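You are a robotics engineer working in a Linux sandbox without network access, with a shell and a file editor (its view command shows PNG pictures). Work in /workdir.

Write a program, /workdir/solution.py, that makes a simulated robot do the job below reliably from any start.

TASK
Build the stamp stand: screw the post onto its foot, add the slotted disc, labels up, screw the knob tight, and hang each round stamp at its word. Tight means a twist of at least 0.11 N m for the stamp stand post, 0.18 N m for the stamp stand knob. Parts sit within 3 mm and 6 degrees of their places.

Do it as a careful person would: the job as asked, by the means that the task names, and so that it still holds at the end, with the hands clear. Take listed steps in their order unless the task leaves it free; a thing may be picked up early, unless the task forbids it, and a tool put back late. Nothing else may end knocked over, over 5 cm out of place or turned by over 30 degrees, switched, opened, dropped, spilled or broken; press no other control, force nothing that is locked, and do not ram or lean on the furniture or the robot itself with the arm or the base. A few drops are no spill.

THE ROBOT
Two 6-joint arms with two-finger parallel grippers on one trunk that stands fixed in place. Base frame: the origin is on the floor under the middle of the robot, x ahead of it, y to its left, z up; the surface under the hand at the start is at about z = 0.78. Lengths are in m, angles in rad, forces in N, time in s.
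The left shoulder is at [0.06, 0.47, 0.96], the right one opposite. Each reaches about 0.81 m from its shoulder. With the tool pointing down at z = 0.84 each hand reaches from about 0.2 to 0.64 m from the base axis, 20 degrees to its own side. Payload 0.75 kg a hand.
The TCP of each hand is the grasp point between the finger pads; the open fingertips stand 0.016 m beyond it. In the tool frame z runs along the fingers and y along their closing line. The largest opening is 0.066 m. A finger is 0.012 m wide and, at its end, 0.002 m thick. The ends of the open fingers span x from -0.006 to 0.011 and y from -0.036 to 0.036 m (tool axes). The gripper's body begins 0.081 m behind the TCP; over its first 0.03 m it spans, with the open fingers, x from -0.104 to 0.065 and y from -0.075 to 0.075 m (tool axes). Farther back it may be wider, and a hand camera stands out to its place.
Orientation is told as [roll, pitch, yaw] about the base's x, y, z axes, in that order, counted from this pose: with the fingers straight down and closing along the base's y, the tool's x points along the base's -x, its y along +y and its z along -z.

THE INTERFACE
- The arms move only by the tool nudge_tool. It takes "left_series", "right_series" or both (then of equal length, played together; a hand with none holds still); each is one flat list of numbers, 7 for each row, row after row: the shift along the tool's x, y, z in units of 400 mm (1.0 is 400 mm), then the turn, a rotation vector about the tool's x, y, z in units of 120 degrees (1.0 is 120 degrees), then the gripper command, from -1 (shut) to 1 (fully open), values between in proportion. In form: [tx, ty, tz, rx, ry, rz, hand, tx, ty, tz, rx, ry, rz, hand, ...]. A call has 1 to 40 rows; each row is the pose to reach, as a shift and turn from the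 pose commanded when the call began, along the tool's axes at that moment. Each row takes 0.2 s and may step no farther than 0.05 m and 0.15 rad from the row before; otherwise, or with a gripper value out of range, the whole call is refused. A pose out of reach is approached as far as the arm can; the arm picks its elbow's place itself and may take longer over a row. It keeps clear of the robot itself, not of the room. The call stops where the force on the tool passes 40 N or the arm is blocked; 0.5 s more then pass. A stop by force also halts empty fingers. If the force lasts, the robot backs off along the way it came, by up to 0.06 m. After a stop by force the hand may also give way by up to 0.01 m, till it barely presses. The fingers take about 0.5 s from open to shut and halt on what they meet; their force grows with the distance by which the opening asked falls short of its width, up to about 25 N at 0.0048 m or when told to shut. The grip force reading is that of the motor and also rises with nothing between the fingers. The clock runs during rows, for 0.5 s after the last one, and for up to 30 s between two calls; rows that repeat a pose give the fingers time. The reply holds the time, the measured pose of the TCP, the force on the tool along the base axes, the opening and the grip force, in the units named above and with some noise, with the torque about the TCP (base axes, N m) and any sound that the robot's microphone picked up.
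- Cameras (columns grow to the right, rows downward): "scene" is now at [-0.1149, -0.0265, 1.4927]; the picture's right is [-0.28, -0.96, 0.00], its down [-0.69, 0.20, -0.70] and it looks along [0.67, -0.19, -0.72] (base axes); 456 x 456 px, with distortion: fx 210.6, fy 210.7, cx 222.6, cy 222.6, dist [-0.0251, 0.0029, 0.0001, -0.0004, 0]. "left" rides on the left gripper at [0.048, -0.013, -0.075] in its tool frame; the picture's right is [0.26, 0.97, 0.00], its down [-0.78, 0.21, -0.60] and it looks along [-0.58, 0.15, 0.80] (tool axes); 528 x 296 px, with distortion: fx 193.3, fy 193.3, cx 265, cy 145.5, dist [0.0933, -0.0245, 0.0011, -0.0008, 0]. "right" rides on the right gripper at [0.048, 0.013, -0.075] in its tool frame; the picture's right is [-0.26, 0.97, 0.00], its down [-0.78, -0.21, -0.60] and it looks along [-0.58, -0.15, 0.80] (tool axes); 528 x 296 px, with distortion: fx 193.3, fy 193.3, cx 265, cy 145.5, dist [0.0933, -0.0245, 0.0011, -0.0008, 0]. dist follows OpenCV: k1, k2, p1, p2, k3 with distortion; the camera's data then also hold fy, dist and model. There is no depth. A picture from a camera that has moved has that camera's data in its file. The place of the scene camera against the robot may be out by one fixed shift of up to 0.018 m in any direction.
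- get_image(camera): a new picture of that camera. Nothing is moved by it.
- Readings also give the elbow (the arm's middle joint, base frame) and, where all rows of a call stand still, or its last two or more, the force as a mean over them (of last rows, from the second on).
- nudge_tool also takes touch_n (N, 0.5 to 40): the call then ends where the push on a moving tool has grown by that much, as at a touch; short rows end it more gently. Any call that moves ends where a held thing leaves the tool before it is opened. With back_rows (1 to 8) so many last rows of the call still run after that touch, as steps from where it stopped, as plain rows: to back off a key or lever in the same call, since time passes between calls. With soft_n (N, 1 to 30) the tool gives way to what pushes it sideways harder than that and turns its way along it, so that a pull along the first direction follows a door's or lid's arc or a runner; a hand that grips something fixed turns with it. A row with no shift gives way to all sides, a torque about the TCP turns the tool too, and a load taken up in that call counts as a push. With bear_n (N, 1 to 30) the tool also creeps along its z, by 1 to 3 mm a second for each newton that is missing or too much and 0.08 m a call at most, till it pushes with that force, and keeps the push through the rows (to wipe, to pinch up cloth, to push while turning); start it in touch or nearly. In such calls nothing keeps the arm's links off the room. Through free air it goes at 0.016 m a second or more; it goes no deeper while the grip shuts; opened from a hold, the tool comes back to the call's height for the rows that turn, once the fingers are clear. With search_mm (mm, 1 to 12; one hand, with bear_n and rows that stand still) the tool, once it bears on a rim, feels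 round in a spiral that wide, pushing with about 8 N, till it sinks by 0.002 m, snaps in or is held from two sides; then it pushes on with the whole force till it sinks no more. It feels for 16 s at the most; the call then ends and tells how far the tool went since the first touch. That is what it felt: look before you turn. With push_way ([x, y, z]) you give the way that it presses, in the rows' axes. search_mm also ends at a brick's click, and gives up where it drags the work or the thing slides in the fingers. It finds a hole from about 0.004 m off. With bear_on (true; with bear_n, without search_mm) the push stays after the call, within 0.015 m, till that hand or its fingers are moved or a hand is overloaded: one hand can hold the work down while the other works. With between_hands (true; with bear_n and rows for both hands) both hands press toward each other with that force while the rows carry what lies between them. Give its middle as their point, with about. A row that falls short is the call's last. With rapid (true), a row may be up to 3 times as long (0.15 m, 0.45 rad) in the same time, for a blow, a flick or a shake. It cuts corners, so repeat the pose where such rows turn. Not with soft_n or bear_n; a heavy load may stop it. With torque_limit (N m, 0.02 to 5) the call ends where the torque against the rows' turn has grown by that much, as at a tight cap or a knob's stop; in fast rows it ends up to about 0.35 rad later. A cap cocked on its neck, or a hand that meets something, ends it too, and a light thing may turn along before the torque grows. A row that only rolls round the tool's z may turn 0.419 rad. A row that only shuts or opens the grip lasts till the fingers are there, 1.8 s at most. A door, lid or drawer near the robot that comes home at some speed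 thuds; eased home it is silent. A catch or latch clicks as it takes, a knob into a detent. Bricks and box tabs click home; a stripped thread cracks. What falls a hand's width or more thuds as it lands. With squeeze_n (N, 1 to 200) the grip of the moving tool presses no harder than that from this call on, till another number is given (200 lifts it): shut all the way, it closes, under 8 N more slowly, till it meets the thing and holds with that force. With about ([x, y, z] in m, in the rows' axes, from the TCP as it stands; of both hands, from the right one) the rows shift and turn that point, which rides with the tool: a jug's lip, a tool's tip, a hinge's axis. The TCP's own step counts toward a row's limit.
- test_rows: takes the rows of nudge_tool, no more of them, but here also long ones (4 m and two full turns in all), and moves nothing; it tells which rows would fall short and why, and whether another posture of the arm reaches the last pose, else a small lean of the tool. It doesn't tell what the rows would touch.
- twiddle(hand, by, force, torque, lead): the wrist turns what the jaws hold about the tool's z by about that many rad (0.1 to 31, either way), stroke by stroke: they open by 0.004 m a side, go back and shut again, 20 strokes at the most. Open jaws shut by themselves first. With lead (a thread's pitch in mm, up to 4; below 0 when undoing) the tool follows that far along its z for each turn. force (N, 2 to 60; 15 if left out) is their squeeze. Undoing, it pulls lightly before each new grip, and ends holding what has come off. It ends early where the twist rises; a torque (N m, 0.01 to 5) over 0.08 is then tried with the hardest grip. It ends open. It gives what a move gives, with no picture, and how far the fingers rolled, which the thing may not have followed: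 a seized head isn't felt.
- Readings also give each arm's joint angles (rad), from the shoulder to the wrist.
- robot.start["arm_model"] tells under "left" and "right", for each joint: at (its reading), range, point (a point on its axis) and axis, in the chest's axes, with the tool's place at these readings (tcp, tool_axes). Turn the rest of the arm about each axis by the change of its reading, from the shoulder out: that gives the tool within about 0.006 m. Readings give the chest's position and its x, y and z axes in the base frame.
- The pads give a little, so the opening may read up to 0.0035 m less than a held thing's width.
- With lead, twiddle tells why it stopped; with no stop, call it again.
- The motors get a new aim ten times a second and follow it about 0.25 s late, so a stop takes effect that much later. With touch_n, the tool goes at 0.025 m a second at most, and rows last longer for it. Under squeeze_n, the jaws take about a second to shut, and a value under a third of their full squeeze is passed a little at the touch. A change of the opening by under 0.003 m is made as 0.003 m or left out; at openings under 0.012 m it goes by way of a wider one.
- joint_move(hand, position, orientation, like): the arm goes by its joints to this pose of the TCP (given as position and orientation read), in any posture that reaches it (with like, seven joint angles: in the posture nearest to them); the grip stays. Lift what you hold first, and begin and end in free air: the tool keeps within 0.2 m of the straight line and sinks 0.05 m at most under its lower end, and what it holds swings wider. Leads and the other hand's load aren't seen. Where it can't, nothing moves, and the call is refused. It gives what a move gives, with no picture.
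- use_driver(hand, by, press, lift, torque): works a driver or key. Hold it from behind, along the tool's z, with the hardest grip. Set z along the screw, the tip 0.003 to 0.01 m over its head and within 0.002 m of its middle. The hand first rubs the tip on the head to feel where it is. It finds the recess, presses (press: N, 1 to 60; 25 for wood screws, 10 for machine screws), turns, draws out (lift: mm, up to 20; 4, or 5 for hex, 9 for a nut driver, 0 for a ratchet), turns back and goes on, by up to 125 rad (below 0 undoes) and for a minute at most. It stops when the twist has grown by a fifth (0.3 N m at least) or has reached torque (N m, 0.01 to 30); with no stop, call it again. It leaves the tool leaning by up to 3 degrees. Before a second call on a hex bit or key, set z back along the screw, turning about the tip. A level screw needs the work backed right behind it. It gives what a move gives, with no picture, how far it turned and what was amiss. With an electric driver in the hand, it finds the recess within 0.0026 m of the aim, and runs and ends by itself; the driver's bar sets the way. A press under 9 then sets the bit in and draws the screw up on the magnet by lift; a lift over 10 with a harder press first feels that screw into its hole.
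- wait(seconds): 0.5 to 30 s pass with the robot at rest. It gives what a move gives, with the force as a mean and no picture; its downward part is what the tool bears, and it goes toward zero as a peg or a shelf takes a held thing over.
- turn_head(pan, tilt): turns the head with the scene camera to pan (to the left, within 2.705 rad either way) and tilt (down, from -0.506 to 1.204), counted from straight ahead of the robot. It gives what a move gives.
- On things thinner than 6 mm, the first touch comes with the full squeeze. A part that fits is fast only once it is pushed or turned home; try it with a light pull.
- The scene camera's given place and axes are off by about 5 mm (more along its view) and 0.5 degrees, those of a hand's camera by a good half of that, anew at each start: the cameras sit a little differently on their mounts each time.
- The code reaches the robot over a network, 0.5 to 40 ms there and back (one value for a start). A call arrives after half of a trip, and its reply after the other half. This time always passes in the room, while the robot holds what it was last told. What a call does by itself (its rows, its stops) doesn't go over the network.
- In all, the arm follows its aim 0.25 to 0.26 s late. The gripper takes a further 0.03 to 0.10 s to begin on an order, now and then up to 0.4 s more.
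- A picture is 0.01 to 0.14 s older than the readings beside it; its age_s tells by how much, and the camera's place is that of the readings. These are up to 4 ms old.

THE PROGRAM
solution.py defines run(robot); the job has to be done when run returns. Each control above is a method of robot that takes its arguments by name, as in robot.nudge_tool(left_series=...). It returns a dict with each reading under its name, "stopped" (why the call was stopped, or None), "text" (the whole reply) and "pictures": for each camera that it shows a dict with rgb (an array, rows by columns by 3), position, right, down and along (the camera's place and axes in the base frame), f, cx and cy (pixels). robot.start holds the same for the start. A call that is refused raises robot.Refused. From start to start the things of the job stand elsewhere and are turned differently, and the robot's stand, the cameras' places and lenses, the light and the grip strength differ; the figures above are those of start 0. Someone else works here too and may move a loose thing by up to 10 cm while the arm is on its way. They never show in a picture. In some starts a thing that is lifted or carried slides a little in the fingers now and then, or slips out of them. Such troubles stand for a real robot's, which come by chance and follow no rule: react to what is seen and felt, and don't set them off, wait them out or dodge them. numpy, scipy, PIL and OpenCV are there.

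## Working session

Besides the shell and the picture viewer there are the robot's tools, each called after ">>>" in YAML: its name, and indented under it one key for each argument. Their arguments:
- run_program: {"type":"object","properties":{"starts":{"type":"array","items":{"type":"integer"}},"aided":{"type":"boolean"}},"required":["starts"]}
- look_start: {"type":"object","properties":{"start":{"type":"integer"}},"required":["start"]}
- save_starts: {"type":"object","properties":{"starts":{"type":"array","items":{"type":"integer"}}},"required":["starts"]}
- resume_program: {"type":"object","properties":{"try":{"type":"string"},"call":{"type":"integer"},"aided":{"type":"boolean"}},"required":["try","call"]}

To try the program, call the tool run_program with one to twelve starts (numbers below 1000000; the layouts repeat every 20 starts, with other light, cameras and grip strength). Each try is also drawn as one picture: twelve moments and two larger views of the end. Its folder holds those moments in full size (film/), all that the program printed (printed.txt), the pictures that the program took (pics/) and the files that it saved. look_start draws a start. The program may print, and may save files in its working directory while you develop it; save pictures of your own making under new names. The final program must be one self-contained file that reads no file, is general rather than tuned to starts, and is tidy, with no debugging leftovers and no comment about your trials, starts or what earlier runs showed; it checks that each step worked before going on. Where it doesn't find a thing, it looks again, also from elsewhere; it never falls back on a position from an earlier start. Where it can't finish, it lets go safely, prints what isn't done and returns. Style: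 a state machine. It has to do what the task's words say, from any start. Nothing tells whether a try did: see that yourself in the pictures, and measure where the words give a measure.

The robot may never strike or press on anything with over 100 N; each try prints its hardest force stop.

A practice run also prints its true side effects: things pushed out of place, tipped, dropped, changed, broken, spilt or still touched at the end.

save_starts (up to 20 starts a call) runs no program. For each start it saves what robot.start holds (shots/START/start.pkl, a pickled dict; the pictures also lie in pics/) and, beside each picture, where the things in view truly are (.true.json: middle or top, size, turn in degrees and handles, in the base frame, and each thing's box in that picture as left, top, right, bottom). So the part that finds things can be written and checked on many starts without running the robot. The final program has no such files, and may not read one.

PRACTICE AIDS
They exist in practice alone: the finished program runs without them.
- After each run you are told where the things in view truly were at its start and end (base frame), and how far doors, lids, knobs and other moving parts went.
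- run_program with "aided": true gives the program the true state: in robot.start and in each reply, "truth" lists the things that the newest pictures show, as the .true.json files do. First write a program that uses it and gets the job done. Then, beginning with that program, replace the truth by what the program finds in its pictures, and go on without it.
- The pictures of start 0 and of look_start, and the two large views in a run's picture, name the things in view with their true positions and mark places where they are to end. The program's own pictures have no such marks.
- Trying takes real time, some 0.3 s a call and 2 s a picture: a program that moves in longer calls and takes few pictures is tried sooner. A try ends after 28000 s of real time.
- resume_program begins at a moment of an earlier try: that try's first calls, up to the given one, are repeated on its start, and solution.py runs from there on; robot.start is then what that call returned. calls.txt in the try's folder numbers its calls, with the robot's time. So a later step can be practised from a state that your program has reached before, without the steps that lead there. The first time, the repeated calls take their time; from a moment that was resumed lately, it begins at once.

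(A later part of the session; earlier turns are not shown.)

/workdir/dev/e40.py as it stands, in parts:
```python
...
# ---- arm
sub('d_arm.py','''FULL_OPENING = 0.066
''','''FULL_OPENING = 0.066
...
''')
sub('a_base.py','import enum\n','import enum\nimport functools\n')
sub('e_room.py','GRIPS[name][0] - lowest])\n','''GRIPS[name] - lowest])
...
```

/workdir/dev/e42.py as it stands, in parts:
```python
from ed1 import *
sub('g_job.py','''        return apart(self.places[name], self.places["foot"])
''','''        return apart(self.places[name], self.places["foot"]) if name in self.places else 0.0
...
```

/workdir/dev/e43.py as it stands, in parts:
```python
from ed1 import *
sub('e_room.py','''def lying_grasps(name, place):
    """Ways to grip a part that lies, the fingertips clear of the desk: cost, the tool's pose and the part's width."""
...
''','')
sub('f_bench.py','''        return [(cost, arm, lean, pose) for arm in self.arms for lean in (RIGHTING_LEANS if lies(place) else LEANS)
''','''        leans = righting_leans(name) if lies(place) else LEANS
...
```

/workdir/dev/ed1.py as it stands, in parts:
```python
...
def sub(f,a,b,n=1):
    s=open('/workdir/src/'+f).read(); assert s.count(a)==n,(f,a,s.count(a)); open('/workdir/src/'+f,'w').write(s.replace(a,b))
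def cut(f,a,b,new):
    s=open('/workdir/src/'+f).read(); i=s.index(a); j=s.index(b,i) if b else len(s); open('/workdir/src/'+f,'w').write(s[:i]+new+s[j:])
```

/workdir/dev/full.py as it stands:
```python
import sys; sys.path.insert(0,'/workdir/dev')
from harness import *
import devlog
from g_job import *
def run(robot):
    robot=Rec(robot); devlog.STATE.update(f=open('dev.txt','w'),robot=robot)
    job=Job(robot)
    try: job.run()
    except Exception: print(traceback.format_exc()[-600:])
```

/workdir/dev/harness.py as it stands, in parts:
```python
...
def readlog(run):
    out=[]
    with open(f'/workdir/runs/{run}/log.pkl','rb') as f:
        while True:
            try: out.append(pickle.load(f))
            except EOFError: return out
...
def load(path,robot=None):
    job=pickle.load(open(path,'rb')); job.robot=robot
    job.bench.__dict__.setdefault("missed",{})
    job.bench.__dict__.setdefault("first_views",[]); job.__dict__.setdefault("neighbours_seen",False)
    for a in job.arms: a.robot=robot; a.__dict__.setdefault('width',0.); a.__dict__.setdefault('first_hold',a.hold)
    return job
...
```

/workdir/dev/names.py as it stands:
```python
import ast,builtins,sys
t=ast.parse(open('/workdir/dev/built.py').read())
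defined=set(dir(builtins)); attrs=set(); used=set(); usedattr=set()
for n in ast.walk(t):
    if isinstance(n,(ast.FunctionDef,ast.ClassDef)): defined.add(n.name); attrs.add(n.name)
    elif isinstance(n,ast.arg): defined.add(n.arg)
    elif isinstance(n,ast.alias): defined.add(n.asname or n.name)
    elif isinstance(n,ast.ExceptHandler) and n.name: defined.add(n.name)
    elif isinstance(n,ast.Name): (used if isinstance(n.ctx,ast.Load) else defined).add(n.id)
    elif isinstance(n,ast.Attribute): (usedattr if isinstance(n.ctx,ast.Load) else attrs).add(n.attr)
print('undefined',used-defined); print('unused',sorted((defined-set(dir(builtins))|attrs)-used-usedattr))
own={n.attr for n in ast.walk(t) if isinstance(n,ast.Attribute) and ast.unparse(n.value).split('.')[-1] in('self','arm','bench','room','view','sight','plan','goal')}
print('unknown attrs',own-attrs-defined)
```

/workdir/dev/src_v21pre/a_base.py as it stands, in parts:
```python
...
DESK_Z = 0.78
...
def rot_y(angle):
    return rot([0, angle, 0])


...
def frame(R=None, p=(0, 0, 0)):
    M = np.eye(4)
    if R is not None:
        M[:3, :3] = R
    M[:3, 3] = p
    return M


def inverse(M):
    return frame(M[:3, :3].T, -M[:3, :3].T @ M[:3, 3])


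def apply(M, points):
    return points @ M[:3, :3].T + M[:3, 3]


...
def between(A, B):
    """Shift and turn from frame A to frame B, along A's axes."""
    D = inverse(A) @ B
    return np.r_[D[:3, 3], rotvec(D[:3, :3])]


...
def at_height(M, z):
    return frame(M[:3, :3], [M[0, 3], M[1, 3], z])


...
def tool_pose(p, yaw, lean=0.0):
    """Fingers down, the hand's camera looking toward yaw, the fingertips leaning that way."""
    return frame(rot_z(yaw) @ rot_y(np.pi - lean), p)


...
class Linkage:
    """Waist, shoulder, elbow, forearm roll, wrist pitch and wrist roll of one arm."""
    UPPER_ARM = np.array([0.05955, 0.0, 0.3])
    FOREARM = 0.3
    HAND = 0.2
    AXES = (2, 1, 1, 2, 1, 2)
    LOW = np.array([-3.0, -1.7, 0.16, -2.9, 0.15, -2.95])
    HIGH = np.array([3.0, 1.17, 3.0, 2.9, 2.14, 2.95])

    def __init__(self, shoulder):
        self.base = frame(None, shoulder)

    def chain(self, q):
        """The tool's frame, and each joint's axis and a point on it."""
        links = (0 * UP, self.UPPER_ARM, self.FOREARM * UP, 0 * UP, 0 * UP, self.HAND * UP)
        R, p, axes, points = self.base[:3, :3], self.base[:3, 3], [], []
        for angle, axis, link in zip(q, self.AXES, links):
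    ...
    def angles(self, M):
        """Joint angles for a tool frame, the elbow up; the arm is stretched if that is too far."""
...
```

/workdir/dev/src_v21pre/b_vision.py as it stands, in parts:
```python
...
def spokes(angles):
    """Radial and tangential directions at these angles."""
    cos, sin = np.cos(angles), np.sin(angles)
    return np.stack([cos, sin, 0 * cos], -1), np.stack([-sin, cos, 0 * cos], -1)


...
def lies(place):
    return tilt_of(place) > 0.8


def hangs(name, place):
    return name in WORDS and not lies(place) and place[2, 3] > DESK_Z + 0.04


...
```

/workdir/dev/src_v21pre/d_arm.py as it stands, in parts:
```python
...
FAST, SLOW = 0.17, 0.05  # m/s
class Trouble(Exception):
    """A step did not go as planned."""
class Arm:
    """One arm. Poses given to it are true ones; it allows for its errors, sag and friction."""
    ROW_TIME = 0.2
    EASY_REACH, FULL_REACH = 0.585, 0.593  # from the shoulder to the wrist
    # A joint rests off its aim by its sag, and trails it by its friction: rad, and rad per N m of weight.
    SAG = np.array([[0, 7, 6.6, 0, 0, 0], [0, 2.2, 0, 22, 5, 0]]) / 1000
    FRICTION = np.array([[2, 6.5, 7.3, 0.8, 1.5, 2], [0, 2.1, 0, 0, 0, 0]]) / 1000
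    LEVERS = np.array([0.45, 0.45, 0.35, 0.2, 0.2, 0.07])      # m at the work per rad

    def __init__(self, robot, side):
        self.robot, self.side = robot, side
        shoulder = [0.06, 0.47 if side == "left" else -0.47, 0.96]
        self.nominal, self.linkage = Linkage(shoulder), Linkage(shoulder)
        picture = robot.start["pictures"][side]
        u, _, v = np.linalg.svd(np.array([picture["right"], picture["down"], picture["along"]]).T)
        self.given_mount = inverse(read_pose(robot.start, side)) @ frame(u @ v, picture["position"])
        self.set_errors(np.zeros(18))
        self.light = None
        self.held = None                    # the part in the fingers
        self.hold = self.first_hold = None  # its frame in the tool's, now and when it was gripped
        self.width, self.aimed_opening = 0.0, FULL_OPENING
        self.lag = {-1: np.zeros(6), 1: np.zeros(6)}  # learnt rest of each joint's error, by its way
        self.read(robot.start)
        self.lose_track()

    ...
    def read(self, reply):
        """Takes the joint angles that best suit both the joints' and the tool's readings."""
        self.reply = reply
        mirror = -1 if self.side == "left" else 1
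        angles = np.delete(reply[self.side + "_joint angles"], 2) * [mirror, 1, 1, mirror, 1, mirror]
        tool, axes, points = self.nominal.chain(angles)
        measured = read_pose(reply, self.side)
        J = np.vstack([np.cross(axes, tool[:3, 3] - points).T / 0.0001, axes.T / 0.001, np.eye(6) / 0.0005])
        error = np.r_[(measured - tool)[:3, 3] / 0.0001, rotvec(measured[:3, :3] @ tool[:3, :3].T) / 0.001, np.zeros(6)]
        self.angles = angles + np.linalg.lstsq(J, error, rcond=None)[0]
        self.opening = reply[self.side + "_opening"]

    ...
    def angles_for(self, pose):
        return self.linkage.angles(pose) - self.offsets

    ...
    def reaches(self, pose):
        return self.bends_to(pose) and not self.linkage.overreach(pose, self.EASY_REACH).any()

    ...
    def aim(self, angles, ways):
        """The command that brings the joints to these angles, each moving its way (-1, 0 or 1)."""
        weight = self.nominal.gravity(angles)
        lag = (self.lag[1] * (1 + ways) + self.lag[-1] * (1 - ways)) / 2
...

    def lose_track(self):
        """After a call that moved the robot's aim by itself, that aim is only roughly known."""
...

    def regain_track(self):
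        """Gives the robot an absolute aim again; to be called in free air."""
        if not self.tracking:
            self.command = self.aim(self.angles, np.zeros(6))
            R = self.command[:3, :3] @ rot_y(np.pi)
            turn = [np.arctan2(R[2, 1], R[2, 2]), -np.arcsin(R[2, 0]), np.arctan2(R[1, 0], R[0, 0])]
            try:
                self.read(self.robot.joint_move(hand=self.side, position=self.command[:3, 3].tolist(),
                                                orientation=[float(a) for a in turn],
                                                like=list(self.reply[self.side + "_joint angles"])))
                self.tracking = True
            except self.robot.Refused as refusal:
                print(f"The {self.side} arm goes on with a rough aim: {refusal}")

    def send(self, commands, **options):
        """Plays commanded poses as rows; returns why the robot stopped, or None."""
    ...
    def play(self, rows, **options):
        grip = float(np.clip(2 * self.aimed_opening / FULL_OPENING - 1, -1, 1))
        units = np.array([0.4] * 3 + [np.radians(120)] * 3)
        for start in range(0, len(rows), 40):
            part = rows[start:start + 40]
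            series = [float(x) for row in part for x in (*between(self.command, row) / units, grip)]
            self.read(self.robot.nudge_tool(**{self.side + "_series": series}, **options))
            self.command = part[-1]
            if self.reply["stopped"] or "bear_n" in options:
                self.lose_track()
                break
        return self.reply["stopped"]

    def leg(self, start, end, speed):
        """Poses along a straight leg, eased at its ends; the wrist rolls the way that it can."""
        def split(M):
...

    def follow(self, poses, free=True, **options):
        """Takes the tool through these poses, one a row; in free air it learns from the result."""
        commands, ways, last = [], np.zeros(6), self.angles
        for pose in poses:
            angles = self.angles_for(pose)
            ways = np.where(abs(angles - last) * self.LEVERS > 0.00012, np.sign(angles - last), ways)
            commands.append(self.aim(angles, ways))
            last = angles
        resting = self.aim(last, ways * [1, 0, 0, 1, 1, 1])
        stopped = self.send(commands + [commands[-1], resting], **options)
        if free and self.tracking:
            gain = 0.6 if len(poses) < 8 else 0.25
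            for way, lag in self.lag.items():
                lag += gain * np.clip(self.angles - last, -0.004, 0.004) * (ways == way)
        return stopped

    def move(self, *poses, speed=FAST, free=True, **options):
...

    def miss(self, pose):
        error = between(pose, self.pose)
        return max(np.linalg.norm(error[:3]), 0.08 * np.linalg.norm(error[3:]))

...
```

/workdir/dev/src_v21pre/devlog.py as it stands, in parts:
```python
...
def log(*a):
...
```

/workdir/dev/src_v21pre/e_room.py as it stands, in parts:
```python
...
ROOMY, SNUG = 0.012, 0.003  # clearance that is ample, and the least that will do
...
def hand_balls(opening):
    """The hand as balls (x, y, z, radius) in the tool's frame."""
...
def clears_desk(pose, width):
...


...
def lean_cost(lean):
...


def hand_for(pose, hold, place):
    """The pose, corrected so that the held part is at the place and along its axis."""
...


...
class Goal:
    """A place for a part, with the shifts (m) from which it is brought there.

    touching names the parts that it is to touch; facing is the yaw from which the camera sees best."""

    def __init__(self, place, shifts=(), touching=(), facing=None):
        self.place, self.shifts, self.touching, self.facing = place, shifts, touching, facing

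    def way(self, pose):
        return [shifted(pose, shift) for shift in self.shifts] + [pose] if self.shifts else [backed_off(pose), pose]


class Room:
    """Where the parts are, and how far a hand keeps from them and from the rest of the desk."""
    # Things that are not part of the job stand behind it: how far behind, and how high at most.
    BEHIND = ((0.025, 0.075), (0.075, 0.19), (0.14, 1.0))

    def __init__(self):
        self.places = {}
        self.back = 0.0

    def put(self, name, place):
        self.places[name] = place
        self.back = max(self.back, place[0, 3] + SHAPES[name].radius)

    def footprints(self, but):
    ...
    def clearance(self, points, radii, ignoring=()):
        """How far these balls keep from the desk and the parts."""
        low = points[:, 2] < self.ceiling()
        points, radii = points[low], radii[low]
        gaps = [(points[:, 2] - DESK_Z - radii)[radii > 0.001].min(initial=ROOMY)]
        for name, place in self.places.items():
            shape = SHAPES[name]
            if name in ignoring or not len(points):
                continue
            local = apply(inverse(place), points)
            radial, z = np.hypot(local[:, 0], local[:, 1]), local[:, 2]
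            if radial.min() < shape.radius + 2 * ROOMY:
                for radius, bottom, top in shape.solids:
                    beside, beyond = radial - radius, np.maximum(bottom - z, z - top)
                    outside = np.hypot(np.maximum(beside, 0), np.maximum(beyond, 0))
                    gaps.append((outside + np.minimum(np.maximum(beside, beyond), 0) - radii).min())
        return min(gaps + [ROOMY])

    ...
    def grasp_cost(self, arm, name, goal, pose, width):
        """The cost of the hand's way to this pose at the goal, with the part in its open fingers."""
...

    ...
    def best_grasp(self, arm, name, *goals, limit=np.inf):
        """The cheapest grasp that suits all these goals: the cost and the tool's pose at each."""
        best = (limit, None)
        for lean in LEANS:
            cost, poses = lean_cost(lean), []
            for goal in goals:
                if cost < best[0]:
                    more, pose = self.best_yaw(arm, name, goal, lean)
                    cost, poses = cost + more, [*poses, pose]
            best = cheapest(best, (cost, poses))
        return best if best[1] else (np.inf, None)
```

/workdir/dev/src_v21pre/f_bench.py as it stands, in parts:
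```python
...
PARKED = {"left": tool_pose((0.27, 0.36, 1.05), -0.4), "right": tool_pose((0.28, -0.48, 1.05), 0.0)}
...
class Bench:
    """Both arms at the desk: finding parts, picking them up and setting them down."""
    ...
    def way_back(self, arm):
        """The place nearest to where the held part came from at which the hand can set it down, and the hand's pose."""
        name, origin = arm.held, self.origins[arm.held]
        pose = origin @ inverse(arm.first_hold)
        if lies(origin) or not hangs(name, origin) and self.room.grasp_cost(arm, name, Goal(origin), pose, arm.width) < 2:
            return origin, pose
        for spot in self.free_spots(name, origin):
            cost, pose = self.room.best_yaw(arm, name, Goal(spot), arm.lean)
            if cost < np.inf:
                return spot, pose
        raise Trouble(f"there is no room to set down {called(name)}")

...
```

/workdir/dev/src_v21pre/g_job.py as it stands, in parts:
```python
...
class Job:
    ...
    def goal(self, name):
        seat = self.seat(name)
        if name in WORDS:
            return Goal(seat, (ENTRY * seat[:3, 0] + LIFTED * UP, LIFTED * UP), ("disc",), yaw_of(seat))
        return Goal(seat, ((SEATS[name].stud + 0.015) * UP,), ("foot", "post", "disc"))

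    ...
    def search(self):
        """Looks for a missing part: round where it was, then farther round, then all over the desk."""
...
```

```bash
cd /workdir; python3 - <<'E'
import sys; sys.path.insert(0,'dev')
from harness import *
import collections,re,glob
for d in sorted(glob.glob('runs/0[12]*')):
    if not os.path.exists(d+'/log.pkl') or d<'runs/016': continue
    for n,name,k,r in readlog(os.path.basename(d)):
        for l in r['text'].split('\n'):
            if 'out of reach' in l or 'passed its limit' in l or 'left the tool' in l: print(d,n,l[:230],r['left_position'],r['left_orientation'],r['left_joint angles'])
m=r
r=readlog('022_start200')[0][3]
for s in ('left','right'): print([(j['range']) for j in r['arm_model'][s]['joints']] if 'joints' in r['arm_model'][s] else r['arm_model'][s])
E
ls runs | tr '\n' ' '
```

```text
runs/018_start68 260 left hand out of reach, approached as far as the arm can: row 26 (row 26: the arm would meet the robot's body; short by 0.005 m and 0.0 rad) [0.2118, -0.1582, 0.8439] [0.141, 0.642, 1.744] [1.267, 0.805, 0.0, 1.189, 0.419, 0.564, 2.674]
runs/018_start68 262 left hand out of reach, approached as far as the arm can: row 5 (row 5: the arm would meet the robot's body; short by 0.004 m and 0.0 rad) [0.2171, -0.1676, 0.8253] [0.149, 0.632, 1.743] [1.26, 0.88, 0.0, 1.107, 0.424, 0.586, 2.667]
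runs/018_start68 264 left hand out of reach, approached as far as the arm can: row 4 (row 4: the arm would meet the robot's body; short by 0.009 m and 0.0 rad) [0.2221, -0.1592, 0.8171] [0.15, 0.604, 1.752] [1.25, 0.878, 0.0, 1.126, 0.417, 0.595, 2.67]
runs/018_start68 265 left hand out of reach, approached as far as the arm can: row 3 (row 3: the arm would meet the robot's body; short by 0.005 m and 0.0 rad) [0.2235, -0.1392, 0.7993] [0.154, 0.536, 1.759] [1.237, 0.871, 0.0, 1.18, 0.4, 0.616, 2.681]
runs/018_start68 266 left hand out of reach, approached as far as the arm can: row 4 (row 4: the arm would meet the robot's body; short by 0.005 m and 0.017 rad) [0.223, -0.1202, 0.7992] [0.164, 0.491, 1.768] [1.227, 0.829, 0.0, 1.248, 0.398, 0.637, 2.681]
runs/018_start68 267 left hand out of reach, approached as far as the arm can: row 6 (row 6: the arm would meet the robot's body; short by 0.004 m and 0.017 rad) [0.223, -0.0848, 0.8001] [0.174, 0.402, 1.786] [1.206, 0.757, 0.0, 1.361, 0.372, 0.686, 2.705]
runs/018_start68 267 stopped in row 7 (left hand): the force on the tool passed its limit at 40 N (the readings are from after the stop); the commanded pose is now the measured one [0.223, -0.0848, 0.8001] [0.174, 0.402, 1.786] [1.206, 0.757, 0.0, 1.361, 0.372, 0.686, 2.705]
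runs/019_start106 56 stopped in row 5 (left hand): the held thing left the tool; the commanded pose is now the measured one [0.4434, 0.1263, 0.9958] [-0.028, -0.024, -0.75] [0.721, 0.564, 0.0, 0.962, 0.028, 1.593, -0.03]
{'at': [1.08734, 0.53599, 0.0, 0.76271, 0.00017, 1.85686, 1.08612], 'range': [[-3.05433, 3.05433], [-1.81514, 1.22173], [0.0, 0.0], [0.03491, 3.10669], [-3.05433, 3.05433], [-1.8326, 2.19911], [-3.05433, 3.05433]], 'point': [[0.06, 0.47, -0.0481], [0.06, 0.47, 0.0], [0.06, 0.47, 0.0], [0.155, 0.289, 0.2275], [0.2446, 0.1185, 0.2813], [0.2893, 0.0332, 0.3082], [0.2886, 0.0345, 0.2034]], 'axis': [[0.0, 0.0, -1.0], [0.8854, 0.4648, 0.0], [0.0, 0.0, 0.0], [0.8854, 0.4648, 0.0], [-0.4477, 0.8528, -0.2688], [0.8854, 0.4648, -0.0002], [0.0067, -0.0122, 0.9999]], 'slides': [False, False, False, False, False, False, False], 'tcp': [0.2881, 0.0356, 0.1084], 'tool_axes': [[-1.0, 0.0005, 0.0059], [0.0006, 0.9999, 0.0122], [-0.0059, 0.0122, -0.9999]]}
{'at': [0.38834, -0.08221, 0.0, 1.79455, 0.00017, 1.4392, 0.38624], 'range': [[-3.05433, 3.05433], [-1.81514, 1.22173], [0.0, 0.0], [0.03491, 3.10669], [-3.05433, 3.05433], [-1.8326, 2.19911], [-3.05433, 3.05433]], 'point': [[0.06, -0.47, -0.048], [0.06, -0.47, 0.0], [0.06, -0.47, 0.0], [0.0921, -0.4569, 0.3039], [0.2754, -0.3819, 0.2757], [0.367, -0.3444, 0.2616], [0.366, -0.3448, 0.1568]], 'axis': [[0.0, 0.0, 1.0], [-0.3786, 0.9256, 0.0], [0.0, 0.0, 0.0], [-0.3786, 0.9256, 0.0], [0.9163, 0.3748, -0.1411], [-0.3785, 0.9256, 0.0002], [-0.0093, -0.0036, -1.0]], 'slides': [False, False, False, False, False, False, False], 'tcp': [0.3652, -0.3451, 0.0618], 'tool_axes': [[-1.0, -0.0011, 0.0085], [-0.0011, 1.0, -0.0036], [-0.0085, -0.0036, -1.0]]}
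002_start1 003_start0 004_start0 004_start20 005_start0 005_start15 005_start4 005_start6 006_start0 007_start0 007_start12 007_start14 007_start7 008_start0 008_start1 008_start12 009_start12 010_start12 011_start12 012_start0 012_start1 012_start12 012_start4 013_start14 013_start9 014_start14 014_start15 014_start22 014_start25 014_start31 014_start6 015_start14 015_start40 015_start41 015_start43 015_start44 015_start47 015_start48 015_start50 015_start52 015_start53 015_start56 015_start57 016_start14 016_start61 016_start64 016_start68 016_start73 016_start76 016_start77 016_start78 016_start79 017_start14 017_start61 017_start73 017_start78 018_start64 018_start68 018_start76 018_start77 018_start79 019_start100 019_start101 019_start102 019_start103 019_start105 019_start106 019_start107 019_start108 019_start109 019_start110 020_start106 020_start107 020_start110 020_start111 020_start112 020_start113 020_start114 020_start115 020_start116 020_start117 021_start200 021_start201 022_start200 023_start200 024_start200 
```

```bash
cd /workdir; cat > solution.py <<'E'
import sys; sys.path.insert(0,'/workdir/dev')
from harness import *
from g_job import *
def run(robot):
    B=Bench(robot); rng=np.random.default_rng(0); out=[]
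    for a in B.arms: a.regain_track()
    for arm in (B.right,B.left):
        other=B.left if arm is B.right else B.right
        other.move(PARKED[other.side]); arm.move(tool_pose((0.33,0.15 if arm is B.left else -0.2,1.0),0.0))
        k=0
        while k<260:
            s=1 if arm is B.left else -1
            p=np.array([rng.uniform(.16,.32),s*rng.uniform(-.25,.4),rng.choice([.8,.83,.9,.96])])
            R=rot(rng.uniform(0,.9)*spokes(rng.uniform(0,7))[0])@tool_pose(p,rng.uniform(-np.pi,np.pi))[:3,:3]
            M=frame(R,p)
            if not arm.reaches(M) or abs(arm.angles_for(M)[3])>1.3 or arm.angles_for(M)[4]<.3 or not clears_desk(M,.02): continue
            k+=1
            path=arm.leg(arm.pose,at_height(M,1.0),.5)+[M]
            units=np.array([0.4]*3+[np.radians(120)]*3)
            try: r=robot.test_rows(**{arm.side+'_series':[float(x) for row in path for x in (*between(arm.command,row)/units,1.0)]})
            except robot.Refused as e: r={'text':'REF '+str(e)}
            out.append((arm.side,M,len(path),r['text']))
            if k<3: print(r['text'][:300])
    pickle.dump(out,open('probe.pkl','wb'))
E
```

```text
(no output)
```

>>> run_program:
  starts: [200]
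  aided: true

```text
start 200: the program ran to its end; ended at 17 s after 526 calls; force stops 0; side effects: none; picture: runs/025_start200/film.png
truly, at the start (base frame, m): stamp stand foot middle [0.334, -0.17, 0.797], turned 91.0 degrees; slotted disc middle [0.351, -0.49, 0.79], turned -37.0 degrees; void stamp middle [0.305, -0.077, 0.814], turned -112.0 degrees; rush stamp middle [0.382, -0.266, 0.814], turned -115.0 degrees; due stamp middle [0.387, 0.038, 0.814], turned -161.0 degrees; posted stamp middle [0.268, -0.319, 0.814], turned -77.0 degrees; sent stamp middle [0.383, -0.026, 0.814], turned -148.0 degrees; copy stamp middle [0.46, -0.331, 0.814], turned -96.0 degrees; audit stamp middle [0.268, 0.042, 0.814], turned -114.0 degrees; draft stamp middle [0.366, -0.321, 0.814], turned -105.0 degrees; final stamp middle [0.309, -0.013, 0.814], turned -56.0 degrees; credit stamp middle [0.328, 0.072, 0.814], turned 27.0 degrees; stamp stand post middle [0.356, 0.121, 0.838], turned -62.0 degrees; stamp stand knob middle [0.305, 0.129, 0.789], turned -114.0 degrees; rubber stamp middle [0.54, -0.34, 0.817], turned -90.0 degrees; rubber stamp middle [0.54, -0.26, 0.817], turned -94.0 degrees
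truly, at the end (base frame, m): stamp stand foot middle [0.334, -0.17, 0.797], turned 91.0 degrees; slotted disc middle [0.351, -0.49, 0.79], turned -37.0 degrees; void stamp middle [0.305, -0.077, 0.814], turned -112.0 degrees; rush stamp middle [0.382, -0.266, 0.814], turned -115.0 degrees; due stamp middle [0.387, 0.038, 0.814], turned -161.0 degrees; posted stamp middle [0.268, -0.319, 0.814], turned -77.0 degrees; sent stamp middle [0.383, -0.026, 0.814], turned -148.0 degrees; copy stamp middle [0.46, -0.331, 0.814], turned -96.0 degrees; audit stamp middle [0.268, 0.042, 0.814], turned -114.0 degrees; draft stamp middle [0.366, -0.321, 0.814], turned -105.0 degrees; final stamp middle [0.309, -0.013, 0.814], turned -56.0 degrees; credit stamp middle [0.328, 0.072, 0.814], turned 27.0 degrees; stamp stand post middle [0.356, 0.121, 0.838], turned -62.0 degrees; stamp stand knob middle [0.305, 0.129, 0.789], turned -114.0 degrees; ink pad middle [0.585, 0.19, 0.788], turned -90.0 degrees; seal embosser lever middle [0.609, 0.01, 0.899], turned to -0.0 degrees (shut 0.0, open 50.0)
truly, parts that move: badge slot punch lever turns from 0 (shut) to 50 (open) degrees: -0 at the start, -0 to -0 on the way, -0 at the end; postal scale tare key slides from 0 (shut) to 2 (open) mm: -0 at the start, -0 to -0 on the way, -0 at the end; seal embosser lever turns from 0 (shut) to 50 (open) degrees: -0 at the start, -0 to -0 on the way, -0 at the end
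every row is in reach
every row is in reach
every row is in reach
left hand would fall short: row 4 (row 4: the arm would meet the robot's body; short by 0.039 m and 0.0 rad; no clear posture reaches the last pose from here)
```

```bash
cd /workdir; cat > dev/m35.py <<'E'
from harness import *
from g_job import *
import re,collections
P=pickle.load(open('/workdir/runs/025_start200/probe.pkl','rb'))
print(collections.Counter(re.sub(r'-?[\d.]+','#',t)[:120] for *_,t in P).most_common(9))
rows=[]
for side,M,n,t in P:
    L=Linkage([.06,.47 if side=='left' else -.47,.96]); q=L.angles(M); tool,axes,pts=L.chain(q)
    bad='body' in t and bool(re.search(r'\b%d\b'%n,t.split('(')[0]))
    ok='every row' in t
    if not(bad or ok): continue
    fore=pts[2]+np.linspace(0,1,11)[:,None]*(pts[4]-pts[2]); hb=hand_balls(.066); H=apply(M,hb[:,:3])
    rows.append((bad,np.hypot(*fore[:,:2].T).min(),np.hypot(*H[:,:2].T).min(),H[:,0].min(),pts[4][0],pts[4][1],pts[4][2],*M[:3,3],H[:,2].min(),side=='left'))
R=np.array(rows,float); print(len(R),R[:,0].sum())
for k,n in((1,'forearm r'),(2,'hand r'),(3,'hand x'),(4,'wrist x')): print(n,'bad',np.percentile(R[R[:,0]>0,k],[0,50,90,100]).round(3)*1000,'ok',np.percentile(R[R[:,0]==0,k],[0,5,50]).round(3)*1000)
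B=R[R[:,0]>0]; print((B[np.argsort(-np.minimum(B[:,1],B[:,2]+.04))][:16,1:]*1000).round().astype(int))
B=R[R[:,0]==0]; print((B[np.argsort(np.minimum(B[:,1],B[:,2]+.04))][:10,1:]*1000).round().astype(int))
E
cd dev; python3 m35.py
```

```text
[('every row is in reach', 381), ("left hand would fall short: row # (row #: the arm would meet the robot's body; short by # m and # rad; no clear posture ", 34), ("right hand would fall short: row # (row #: the arm would meet the robot's body; short by # m and # rad; no clear posture", 26), ('right hand would fall short: row #, #, #, # (row #: joint # at its end (# is at the shoulder); short by # m and # rad; a', 8), ('left hand would fall short: row #, # (row #: joint # at its end (# is at the shoulder); short by # m and # rad; another ', 8), ('right hand would fall short: row #, #, #, #, # (row #: joint # at its end (# is at the shoulder); short by # m and # rad', 7), ('left hand would fall short: row #, #, #, #, # (row #: joint # at its end (# is at the shoulder); short by # m and # rad;', 7), ('left hand would fall short: row #, #, #, # (row #: joint # at its end (# is at the shoulder); short by # m and # rad; an', 7), ('right hand would fall short: row #, #, # (row #: joint # at its end (# is at the shoulder); short by # m and # rad; anot', 6)]
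441 60.0
forearm r bad [ 83. 244. 406. 457.] ok [ 67. 169. 325.]
hand r bad [ 34. 157. 302. 367.] ok [ 46. 119. 243.]
hand x bad [ 16. 104. 142. 176.] ok [  4.  73. 170.]
wrist x bad [ 51. 187. 262. 316.] ok [ 47. 136. 259.]
[[ 457  367   96  179 -487 1074  174 -388  900  880    0]
 [ 438  350  121  209  385 1028  190  368  830  813 1000]
 [ 449  337  176  316  345  991  203  311  830  816 1000]
 [ 390  327  123  208  329 1023  192  381  830  807 1000]
 [ 405  327   71  111 -389 1008  199 -366  830  810    0]
 [ 412  307   95  200  360 1030  199  369  830  813 1000]
 [ 397  301   71  174 -357  999  192 -362  800  783    0]
 [ 400  290   85  165  365 1000  165  365  800  784 1000]
 [ 339  276  103  184  285  995  184  330  800  781 1000]
 [ 415  276  121  214  355 1001  179  258  830  798 1000]
 [ 418  265  132  220 -355  997  209 -246  830  806    0]
 [ 330  261  114  189 -271 1000  187 -275  800  783    0]
 [ 346  257  112  186 -292 1028  181 -267  830  810    0]
 [ 355  255   85  174  310 1025  161  267  830  814 1000]
 [ 365  249   65  183 -317 1021  169 -259  830  804    0]
 [ 349  245  110  209 -279 1028  194 -301  830  810    0]]
[[  67   73   21   68  -93 1055  195 -101  900  879 1000]
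 [  70   79   35   72   91 1089  222   61  960  931    0]
 [ 141   46   46  145  -11 1098  174   -4  900  884 1000]
 [ 108  101   78  115  -67 1029  267  -55  900  867 1000]
 [ 117  113   78  129   92 1076  214   53  900  869    0]
 [ 168   77   77  168  -20 1024  216  -13  830  809    0]
 [ 123   85   66  135   75 1067  227   14  900  881    0]
 [ 127   85   70  120  -43 1136  214  -36  960  932    0]
 [ 134   87   76  136    0 1113  230  -89  960  925 1000]
 [ 138   91   73  123   62 1108  179  185  960  925 1000]]
```

```bash
cd /workdir; cat > dev/m35.py <<'E'
from harness import *
from g_job import *
import re,collections
P=pickle.load(open('/workdir/runs/025_start200/probe.pkl','rb'))
S=[]
for side,M,n,t in P:
    L=Linkage([.06,.47 if side=='left' else -.47,.96]); q=L.angles(M)
    if 'joint' in t and len(S)%6==0: print(side,n,q,t[:130])
    bad='body' in t; ok='every row' in t
    hb=hand_balls(.066); H=apply(M,hb[:,:3])
    if bad or ok: S.append((bad,H,hb[:,3],M))
res=[]
for X in np.arange(.1,.24,.01):
  for Z in np.arange(.74,.86,.01):
    d=np.array([(np.hypot(np.maximum(H[:,0]-X,0),np.maximum(H[:,2]-Z,0))-r).min() for b,H,r,M in S]); b=np.array([s[0] for s in S])
    res.append(((d[~b]<=d[b].max()).sum(),X,Z,d[b].max()))
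for r in sorted(res)[:8]: print(np.round(r,3))
print(np.array([[*M[:3,3],H[:,2].min()] for b,H,r,M in S if b and M[0,3]>.2])*1000)
print(collections.Counter(re.search(r'joint \d',t).group(0) for *_,t in P if 'joint' in t))
E
cd dev; python3 m35.py
```

```text
right 13 [ 0.99 -0.09  2.25 -0.02  1.07 -2.6 ] right hand would fall short: row 10, 11, 12, 13 (row 10: joint 6 at its end (1 is at the shoulder); short by 0.003 m and 1.03 rad;
right 14 [ 1.34  0.57  1.32 -0.36  1.41 -2.49] right hand would fall short: row 10, 11, 12, 13, 14 (row 10: joint 6 at its end (1 is at the shoulder); short by 0.004 m and 1.257
right 13 [ 1.22  0.48  1.96 -0.86  1.15 -1.62] right hand would fall short: row 11, 12, 13 (row 11: joint 6 at its end (1 is at the shoulder); short by 0.002 m and 1.326 rad; an
right 7 [ 1.22 -0.31  2.9  -1.02  0.36 -2.68] right hand would fall short: row 7 (row 7: joint 6 at its end (1 is at the shoulder); short by 0.05 m and 0.0 rad; no clear postur
right 14 [ 1.1  -0.01  2.16  0.14  0.84 -2.87] right hand would fall short: row 10, 11, 12, 13, 14 (row 10: joint 6 at its end (1 is at the shoulder); short by 0.003 m and 0.995
right 13 [ 0.77 -0.32  2.79 -0.13  0.72 -2.46] right hand would fall short: row 11, 12, 13 (row 11: joint 6 at its end (1 is at the shoulder); short by 0.002 m and 0.855 rad; no
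left 13 [-1.03 -0.05  2.2  -0.01  0.85  2.34] left hand would fall short: row 11, 12, 13 (row 11: joint 6 at its end (1 is at the shoulder); short by 0.002 m and 1.012 rad; ano
left 15 [-1.28  0.85  1.2   0.38  1.74  2.69] left hand would fall short: row 11, 12, 13, 14, 15 (row 11: joint 6 at its end (1 is at the shoulder); short by 0.002 m and 1.1 ra
left 6 [-1.22  1.03  0.9   0.3   2.04 -0.59] left hand would fall short: row 4, 5, 6 (row 4: joint 5 at its end (1 is at the shoulder); short by 0.007 m and 0.07 rad; another 
left 15 [-1.18  0.77  0.76 -0.32  1.79  2.83] left hand would fall short: row 11, 12, 13, 14, 15 (row 11: joint 6 at its end (1 is at the shoulder); short by 0.003 m and 1.047 
left 13 [-1.19  0.56  1.29 -0.01  1.29  2.32] left hand would fall short: row 11, 12, 13 (row 11: joint 6 at its end (1 is at the shoulder); short by 0.004 m and 1.082 rad; ano
[13.    0.11  0.82  0.07]
[17.    0.1   0.81  0.08]
[17.    0.11  0.81  0.08]
[18.    0.12  0.82  0.06]
[19.    0.1   0.8   0.09]
[19.    0.12  0.83  0.06]
[22.    0.1   0.82  0.08]
[22.    0.13  0.83  0.05]
[[ 217.25 -121.49  830.    808.06]
 [ 216.29  -30.24  800.    782.6 ]
 [ 206.95  -46.78  800.    782.57]
 [ 208.81 -167.75  830.    802.2 ]
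 [ 222.19 -190.06  800.    780.09]
 [ 220.66   31.47  830.    803.92]
 [ 225.71  103.75  830.    805.89]
 [ 208.91 -246.34  830.    806.27]
 [ 206.35  134.6   830.    814.57]
 [ 202.62  310.76  830.    815.79]
 [ 205.83  140.76  830.    813.44]
 [ 205.28   71.64  830.    805.53]
 [ 214.44   -9.05  800.    781.49]
 [ 214.17  186.45  830.    807.6 ]
 [ 219.14  -42.55  800.    783.2 ]]
Counter({'joint 6': 71, 'joint 5': 3})
```

```bash
cd /workdir/dev; cat ed1.py; cat > e44.py <<'E'
from ed1 import *
sub('a_base.py','''    LOW = np.array([-3.0, -1.7, 0.16, -2.9, 0.15, -2.95])
    HIGH = np.array([3.0, 1.17, 3.0, 2.9, 2.14, 2.95])
''','''    # The ranges that plans keep to. They leave out the straight wrist, where the forearm would spin round.
    LOW = np.array([-3.0, -1.7, 0.16, -1.3, 0.35, -2.95])
    HIGH = np.array([3.0, 1.17, 3.0, 1.3, 2.14, 2.95])
    STRAIGHT = 0.12
''')
sub('d_arm.py','''        shoulder = [0.06, 0.47 if side == "left" else -0.47, 0.96]
''','''        mirror = -1 if side == "left" else 1
        self.signs = np.array([mirror, 1, 1, mirror, 1, mirror])  # of the joints' readings
        shoulder = [0.06, -0.47 * mirror, 0.96]
''')
sub('d_arm.py','''        mirror = -1 if self.side == "left" else 1
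        angles = np.delete(reply[self.side + "_joint angles"], 2) * [mirror, 1, 1, mirror, 1, mirror]
''','''        angles = np.delete(reply[self.side + "_joint angles"], 2) * self.signs
''')
cut('d_arm.py','''        """Gives the robot an absolute aim again''','''                self.tracking = True''','''        """Gives the robot an absolute aim again, in the usual posture; to be called in free air."""
        if not self.tracking:
            self.command = self.aim(self.angles, np.zeros(6))
            R = self.command[:3, :3] @ rot_y(np.pi)
            turn = np.array([np.arctan2(R[2, 1], R[2, 2]), -np.arcsin(R[2, 0]), np.arctan2(R[1, 0], R[0, 0])])
            posture = np.insert(self.nominal.angles(self.command) * self.signs, 2, 0.0)
            try:
                self.read(self.robot.joint_move(hand=self.side, position=self.command[:3, 3].tolist(),
                                                orientation=turn.tolist(), like=posture.tolist()))
''')
sub('d_arm.py','''            self.command = part[-1]
            if self.reply["stopped"] or "bear_n" in options:
                self.lose_track()
                break
        return self.reply["stopped"]
''','''            self.command = part[-1]
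            if self.reply["stopped"] or "out of reach" in self.reply["text"]:
                self.lose_track()
                return self.reply["stopped"] or "a pose is out of reach"
        return None
''')
cut('d_arm.py','''    def follow(self, poses''','''    def miss(self''','''    def follow(self, poses, free):
        """Takes the tool through these poses, one a row; in free air it learns from the result."""
        commands, ways, last = [], np.zeros(6), self.angles
        for pose in poses:
            angles = self.angles_for(pose)
            if angles[4] < min(Linkage.STRAIGHT, self.angles[4] - 0.01):
                raise Trouble(f"the {self.side} wrist would have to straighten")
            ways = np.where(abs(angles - last) * self.LEVERS > 0.00012, np.sign(angles - last), ways)
            commands.append(self.aim(angles, ways))
            last = angles
        stopped = self.send(commands + [commands[-1], self.aim(last, ways * [1, 0, 0, 1, 1, 1])])
        log("arrival", (abs(self.angles - last) * self.LEVERS).max() * 1000) if (abs(self.angles - last) * self.LEVERS).max() > 0.007 else 0  # BUILD
        if stopped or (abs(self.angles - last) * self.LEVERS).max() > self.ASTRAY:
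            self.lose_track()
            raise Trouble(f"the {self.side} hand has not arrived: {stopped or 'it is off its way'}")
        if free and self.tracking:
            gain = 0.6 if len(poses) < 8 else 0.25
            for way, lag in self.lag.items():
                lag += gain * np.clip(self.angles - last, -0.004, 0.004) * (ways == way)
                np.clip(lag, -0.012, 0.012, out=lag)

    def move(self, *poses, speed=FAST, free=True):
        path, start = [], self.pose
        for pose in poses:
            path += self.leg(start, pose, speed)
            start = pose
        self.follow(path, free)

''')
sub('d_arm.py','''    LEVERS = np.array([0.45, 0.45, 0.35, 0.2, 0.2, 0.07])      # m at the work per rad
''','''    LEVERS = np.array([0.45, 0.45, 0.35, 0.2, 0.2, 0.07])  # m at the work per rad
    ASTRAY = 0.018                                         # how far a move may end from its aim
''')
sub('e_room.py','''    touching names the parts that it is to touch; facing is the yaw from which the camera sees best."""

    def __init__(self, place, shifts=(), touching=(), facing=None):
        self.place, self.shifts, self.touching, self.facing = place, shifts, touching, facing
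''','''    touching names the parts that it is to touch; facing is the yaw from which the camera sees best;
    care weighs the hand's lean, which hides the place from the camera and lets the part swing."""

    def __init__(self, place, shifts=(), touching=(), facing=None, care=1.0):
        self.place, self.shifts, self.touching, self.facing, self.care = place, shifts, touching, facing, care
''')
sub('e_room.py','''cost, poses = lean_cost(lean), []''','''cost, poses = lean_cost(lean) * max(goal.care for goal in goals), []''')
sub('g_job.py','''("foot", "post", "disc"))''','''("foot", "post", "disc"), care=3.0)''')
sub('e_room.py','''    BEHIND = ((0.025, 0.075), (0.075, 0.19), (0.14, 1.0))
''','''    BEHIND = ((0.025, 0.075), (0.075, 0.19), (0.14, 1.0))
    PLATFORM = (0.11, 0.82, 0.072)  # the robot's own: x and z of its edge, and the distance that hands keep
''')
sub('e_room.py','''        """How far these balls keep from the desk and the parts."""''','''        """How far these balls keep from the desk, the robot's platform and the parts."""''')
sub('e_room.py','''        gaps = [(points[:, 2] - DESK_Z - radii)[radii > 0.001].min(initial=ROOMY)]
''','''        platform = np.linalg.norm(np.maximum(points[:, ::2] - self.PLATFORM[:2], 0), axis=1) - self.PLATFORM[2]
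        gaps = [(np.minimum(points[:, 2] - DESK_Z, platform) - radii)[radii > 0.001].min(initial=ROOMY)]
''')
sub('f_bench.py','''        pose = origin @ inverse(arm.first_hold)
        if lies(origin) or not hangs(name, origin) and self.room.grasp_cost(arm, name, Goal(origin), pose, arm.width) < 2:
            return origin, pose
''','''        pose = hand_for(origin @ inverse(arm.first_hold), arm.hold, origin)
        cost = np.inf if hangs(name, origin) else self.room.grasp_cost(arm, name, Goal(origin), pose, arm.width)
        if lies(origin) or cost < 2:
            return origin, pose
''')
E
python3 e44.py; grep -n "\.move(.*=\|follow(" ../src/*.py | grep -v "speed=SLOW[^,]*)\|free=False)" ; python3 - <<'E'
from harness import *
import glob
L=[]
for d in glob.glob('/workdir/runs/02[02]_*'):
    for f in glob.glob(d+'/state_*.pkl'):
        j=load(f); L+=[abs(v) for a in j.arms for v in a.lag.values()]
print(np.percentile(L,[50,95,100],axis=0)*1000)
E
```

```text
import re
def sub(f,a,b,n=1):
    s=open('/workdir/src/'+f).read(); assert s.count(a)==n,(f,a,s.count(a)); open('/workdir/src/'+f,'w').write(s.replace(a,b))
def cut(f,a,b,new):
    s=open('/workdir/src/'+f).read(); i=s.index(a); j=s.index(b,i) if b else len(s); open('/workdir/src/'+f,'w').write(s[:i]+new+s[j:])
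../src/d_arm.py:162:    def follow(self, poses, free):
../src/d_arm.py:188:        self.follow(path, free)
[[ 0.68  1.74  1.25  0.89  0.97  1.01]
 [ 2.26  4.49  4.9   3.26  4.61  3.68]
 [ 5.07 10.62 13.25  9.87  7.4   9.24]]
```

```bash
cd /workdir; cp dev/full.py solution.py; cd dev; python3 names.py; (python3 m33.py 0 > m33a.txt 2>&1; python3 m33.py 1 > m33b.txt 2>&1) & sleep 1
```

```text
undefined set()
unused ['_']
unknown attrs set()
```

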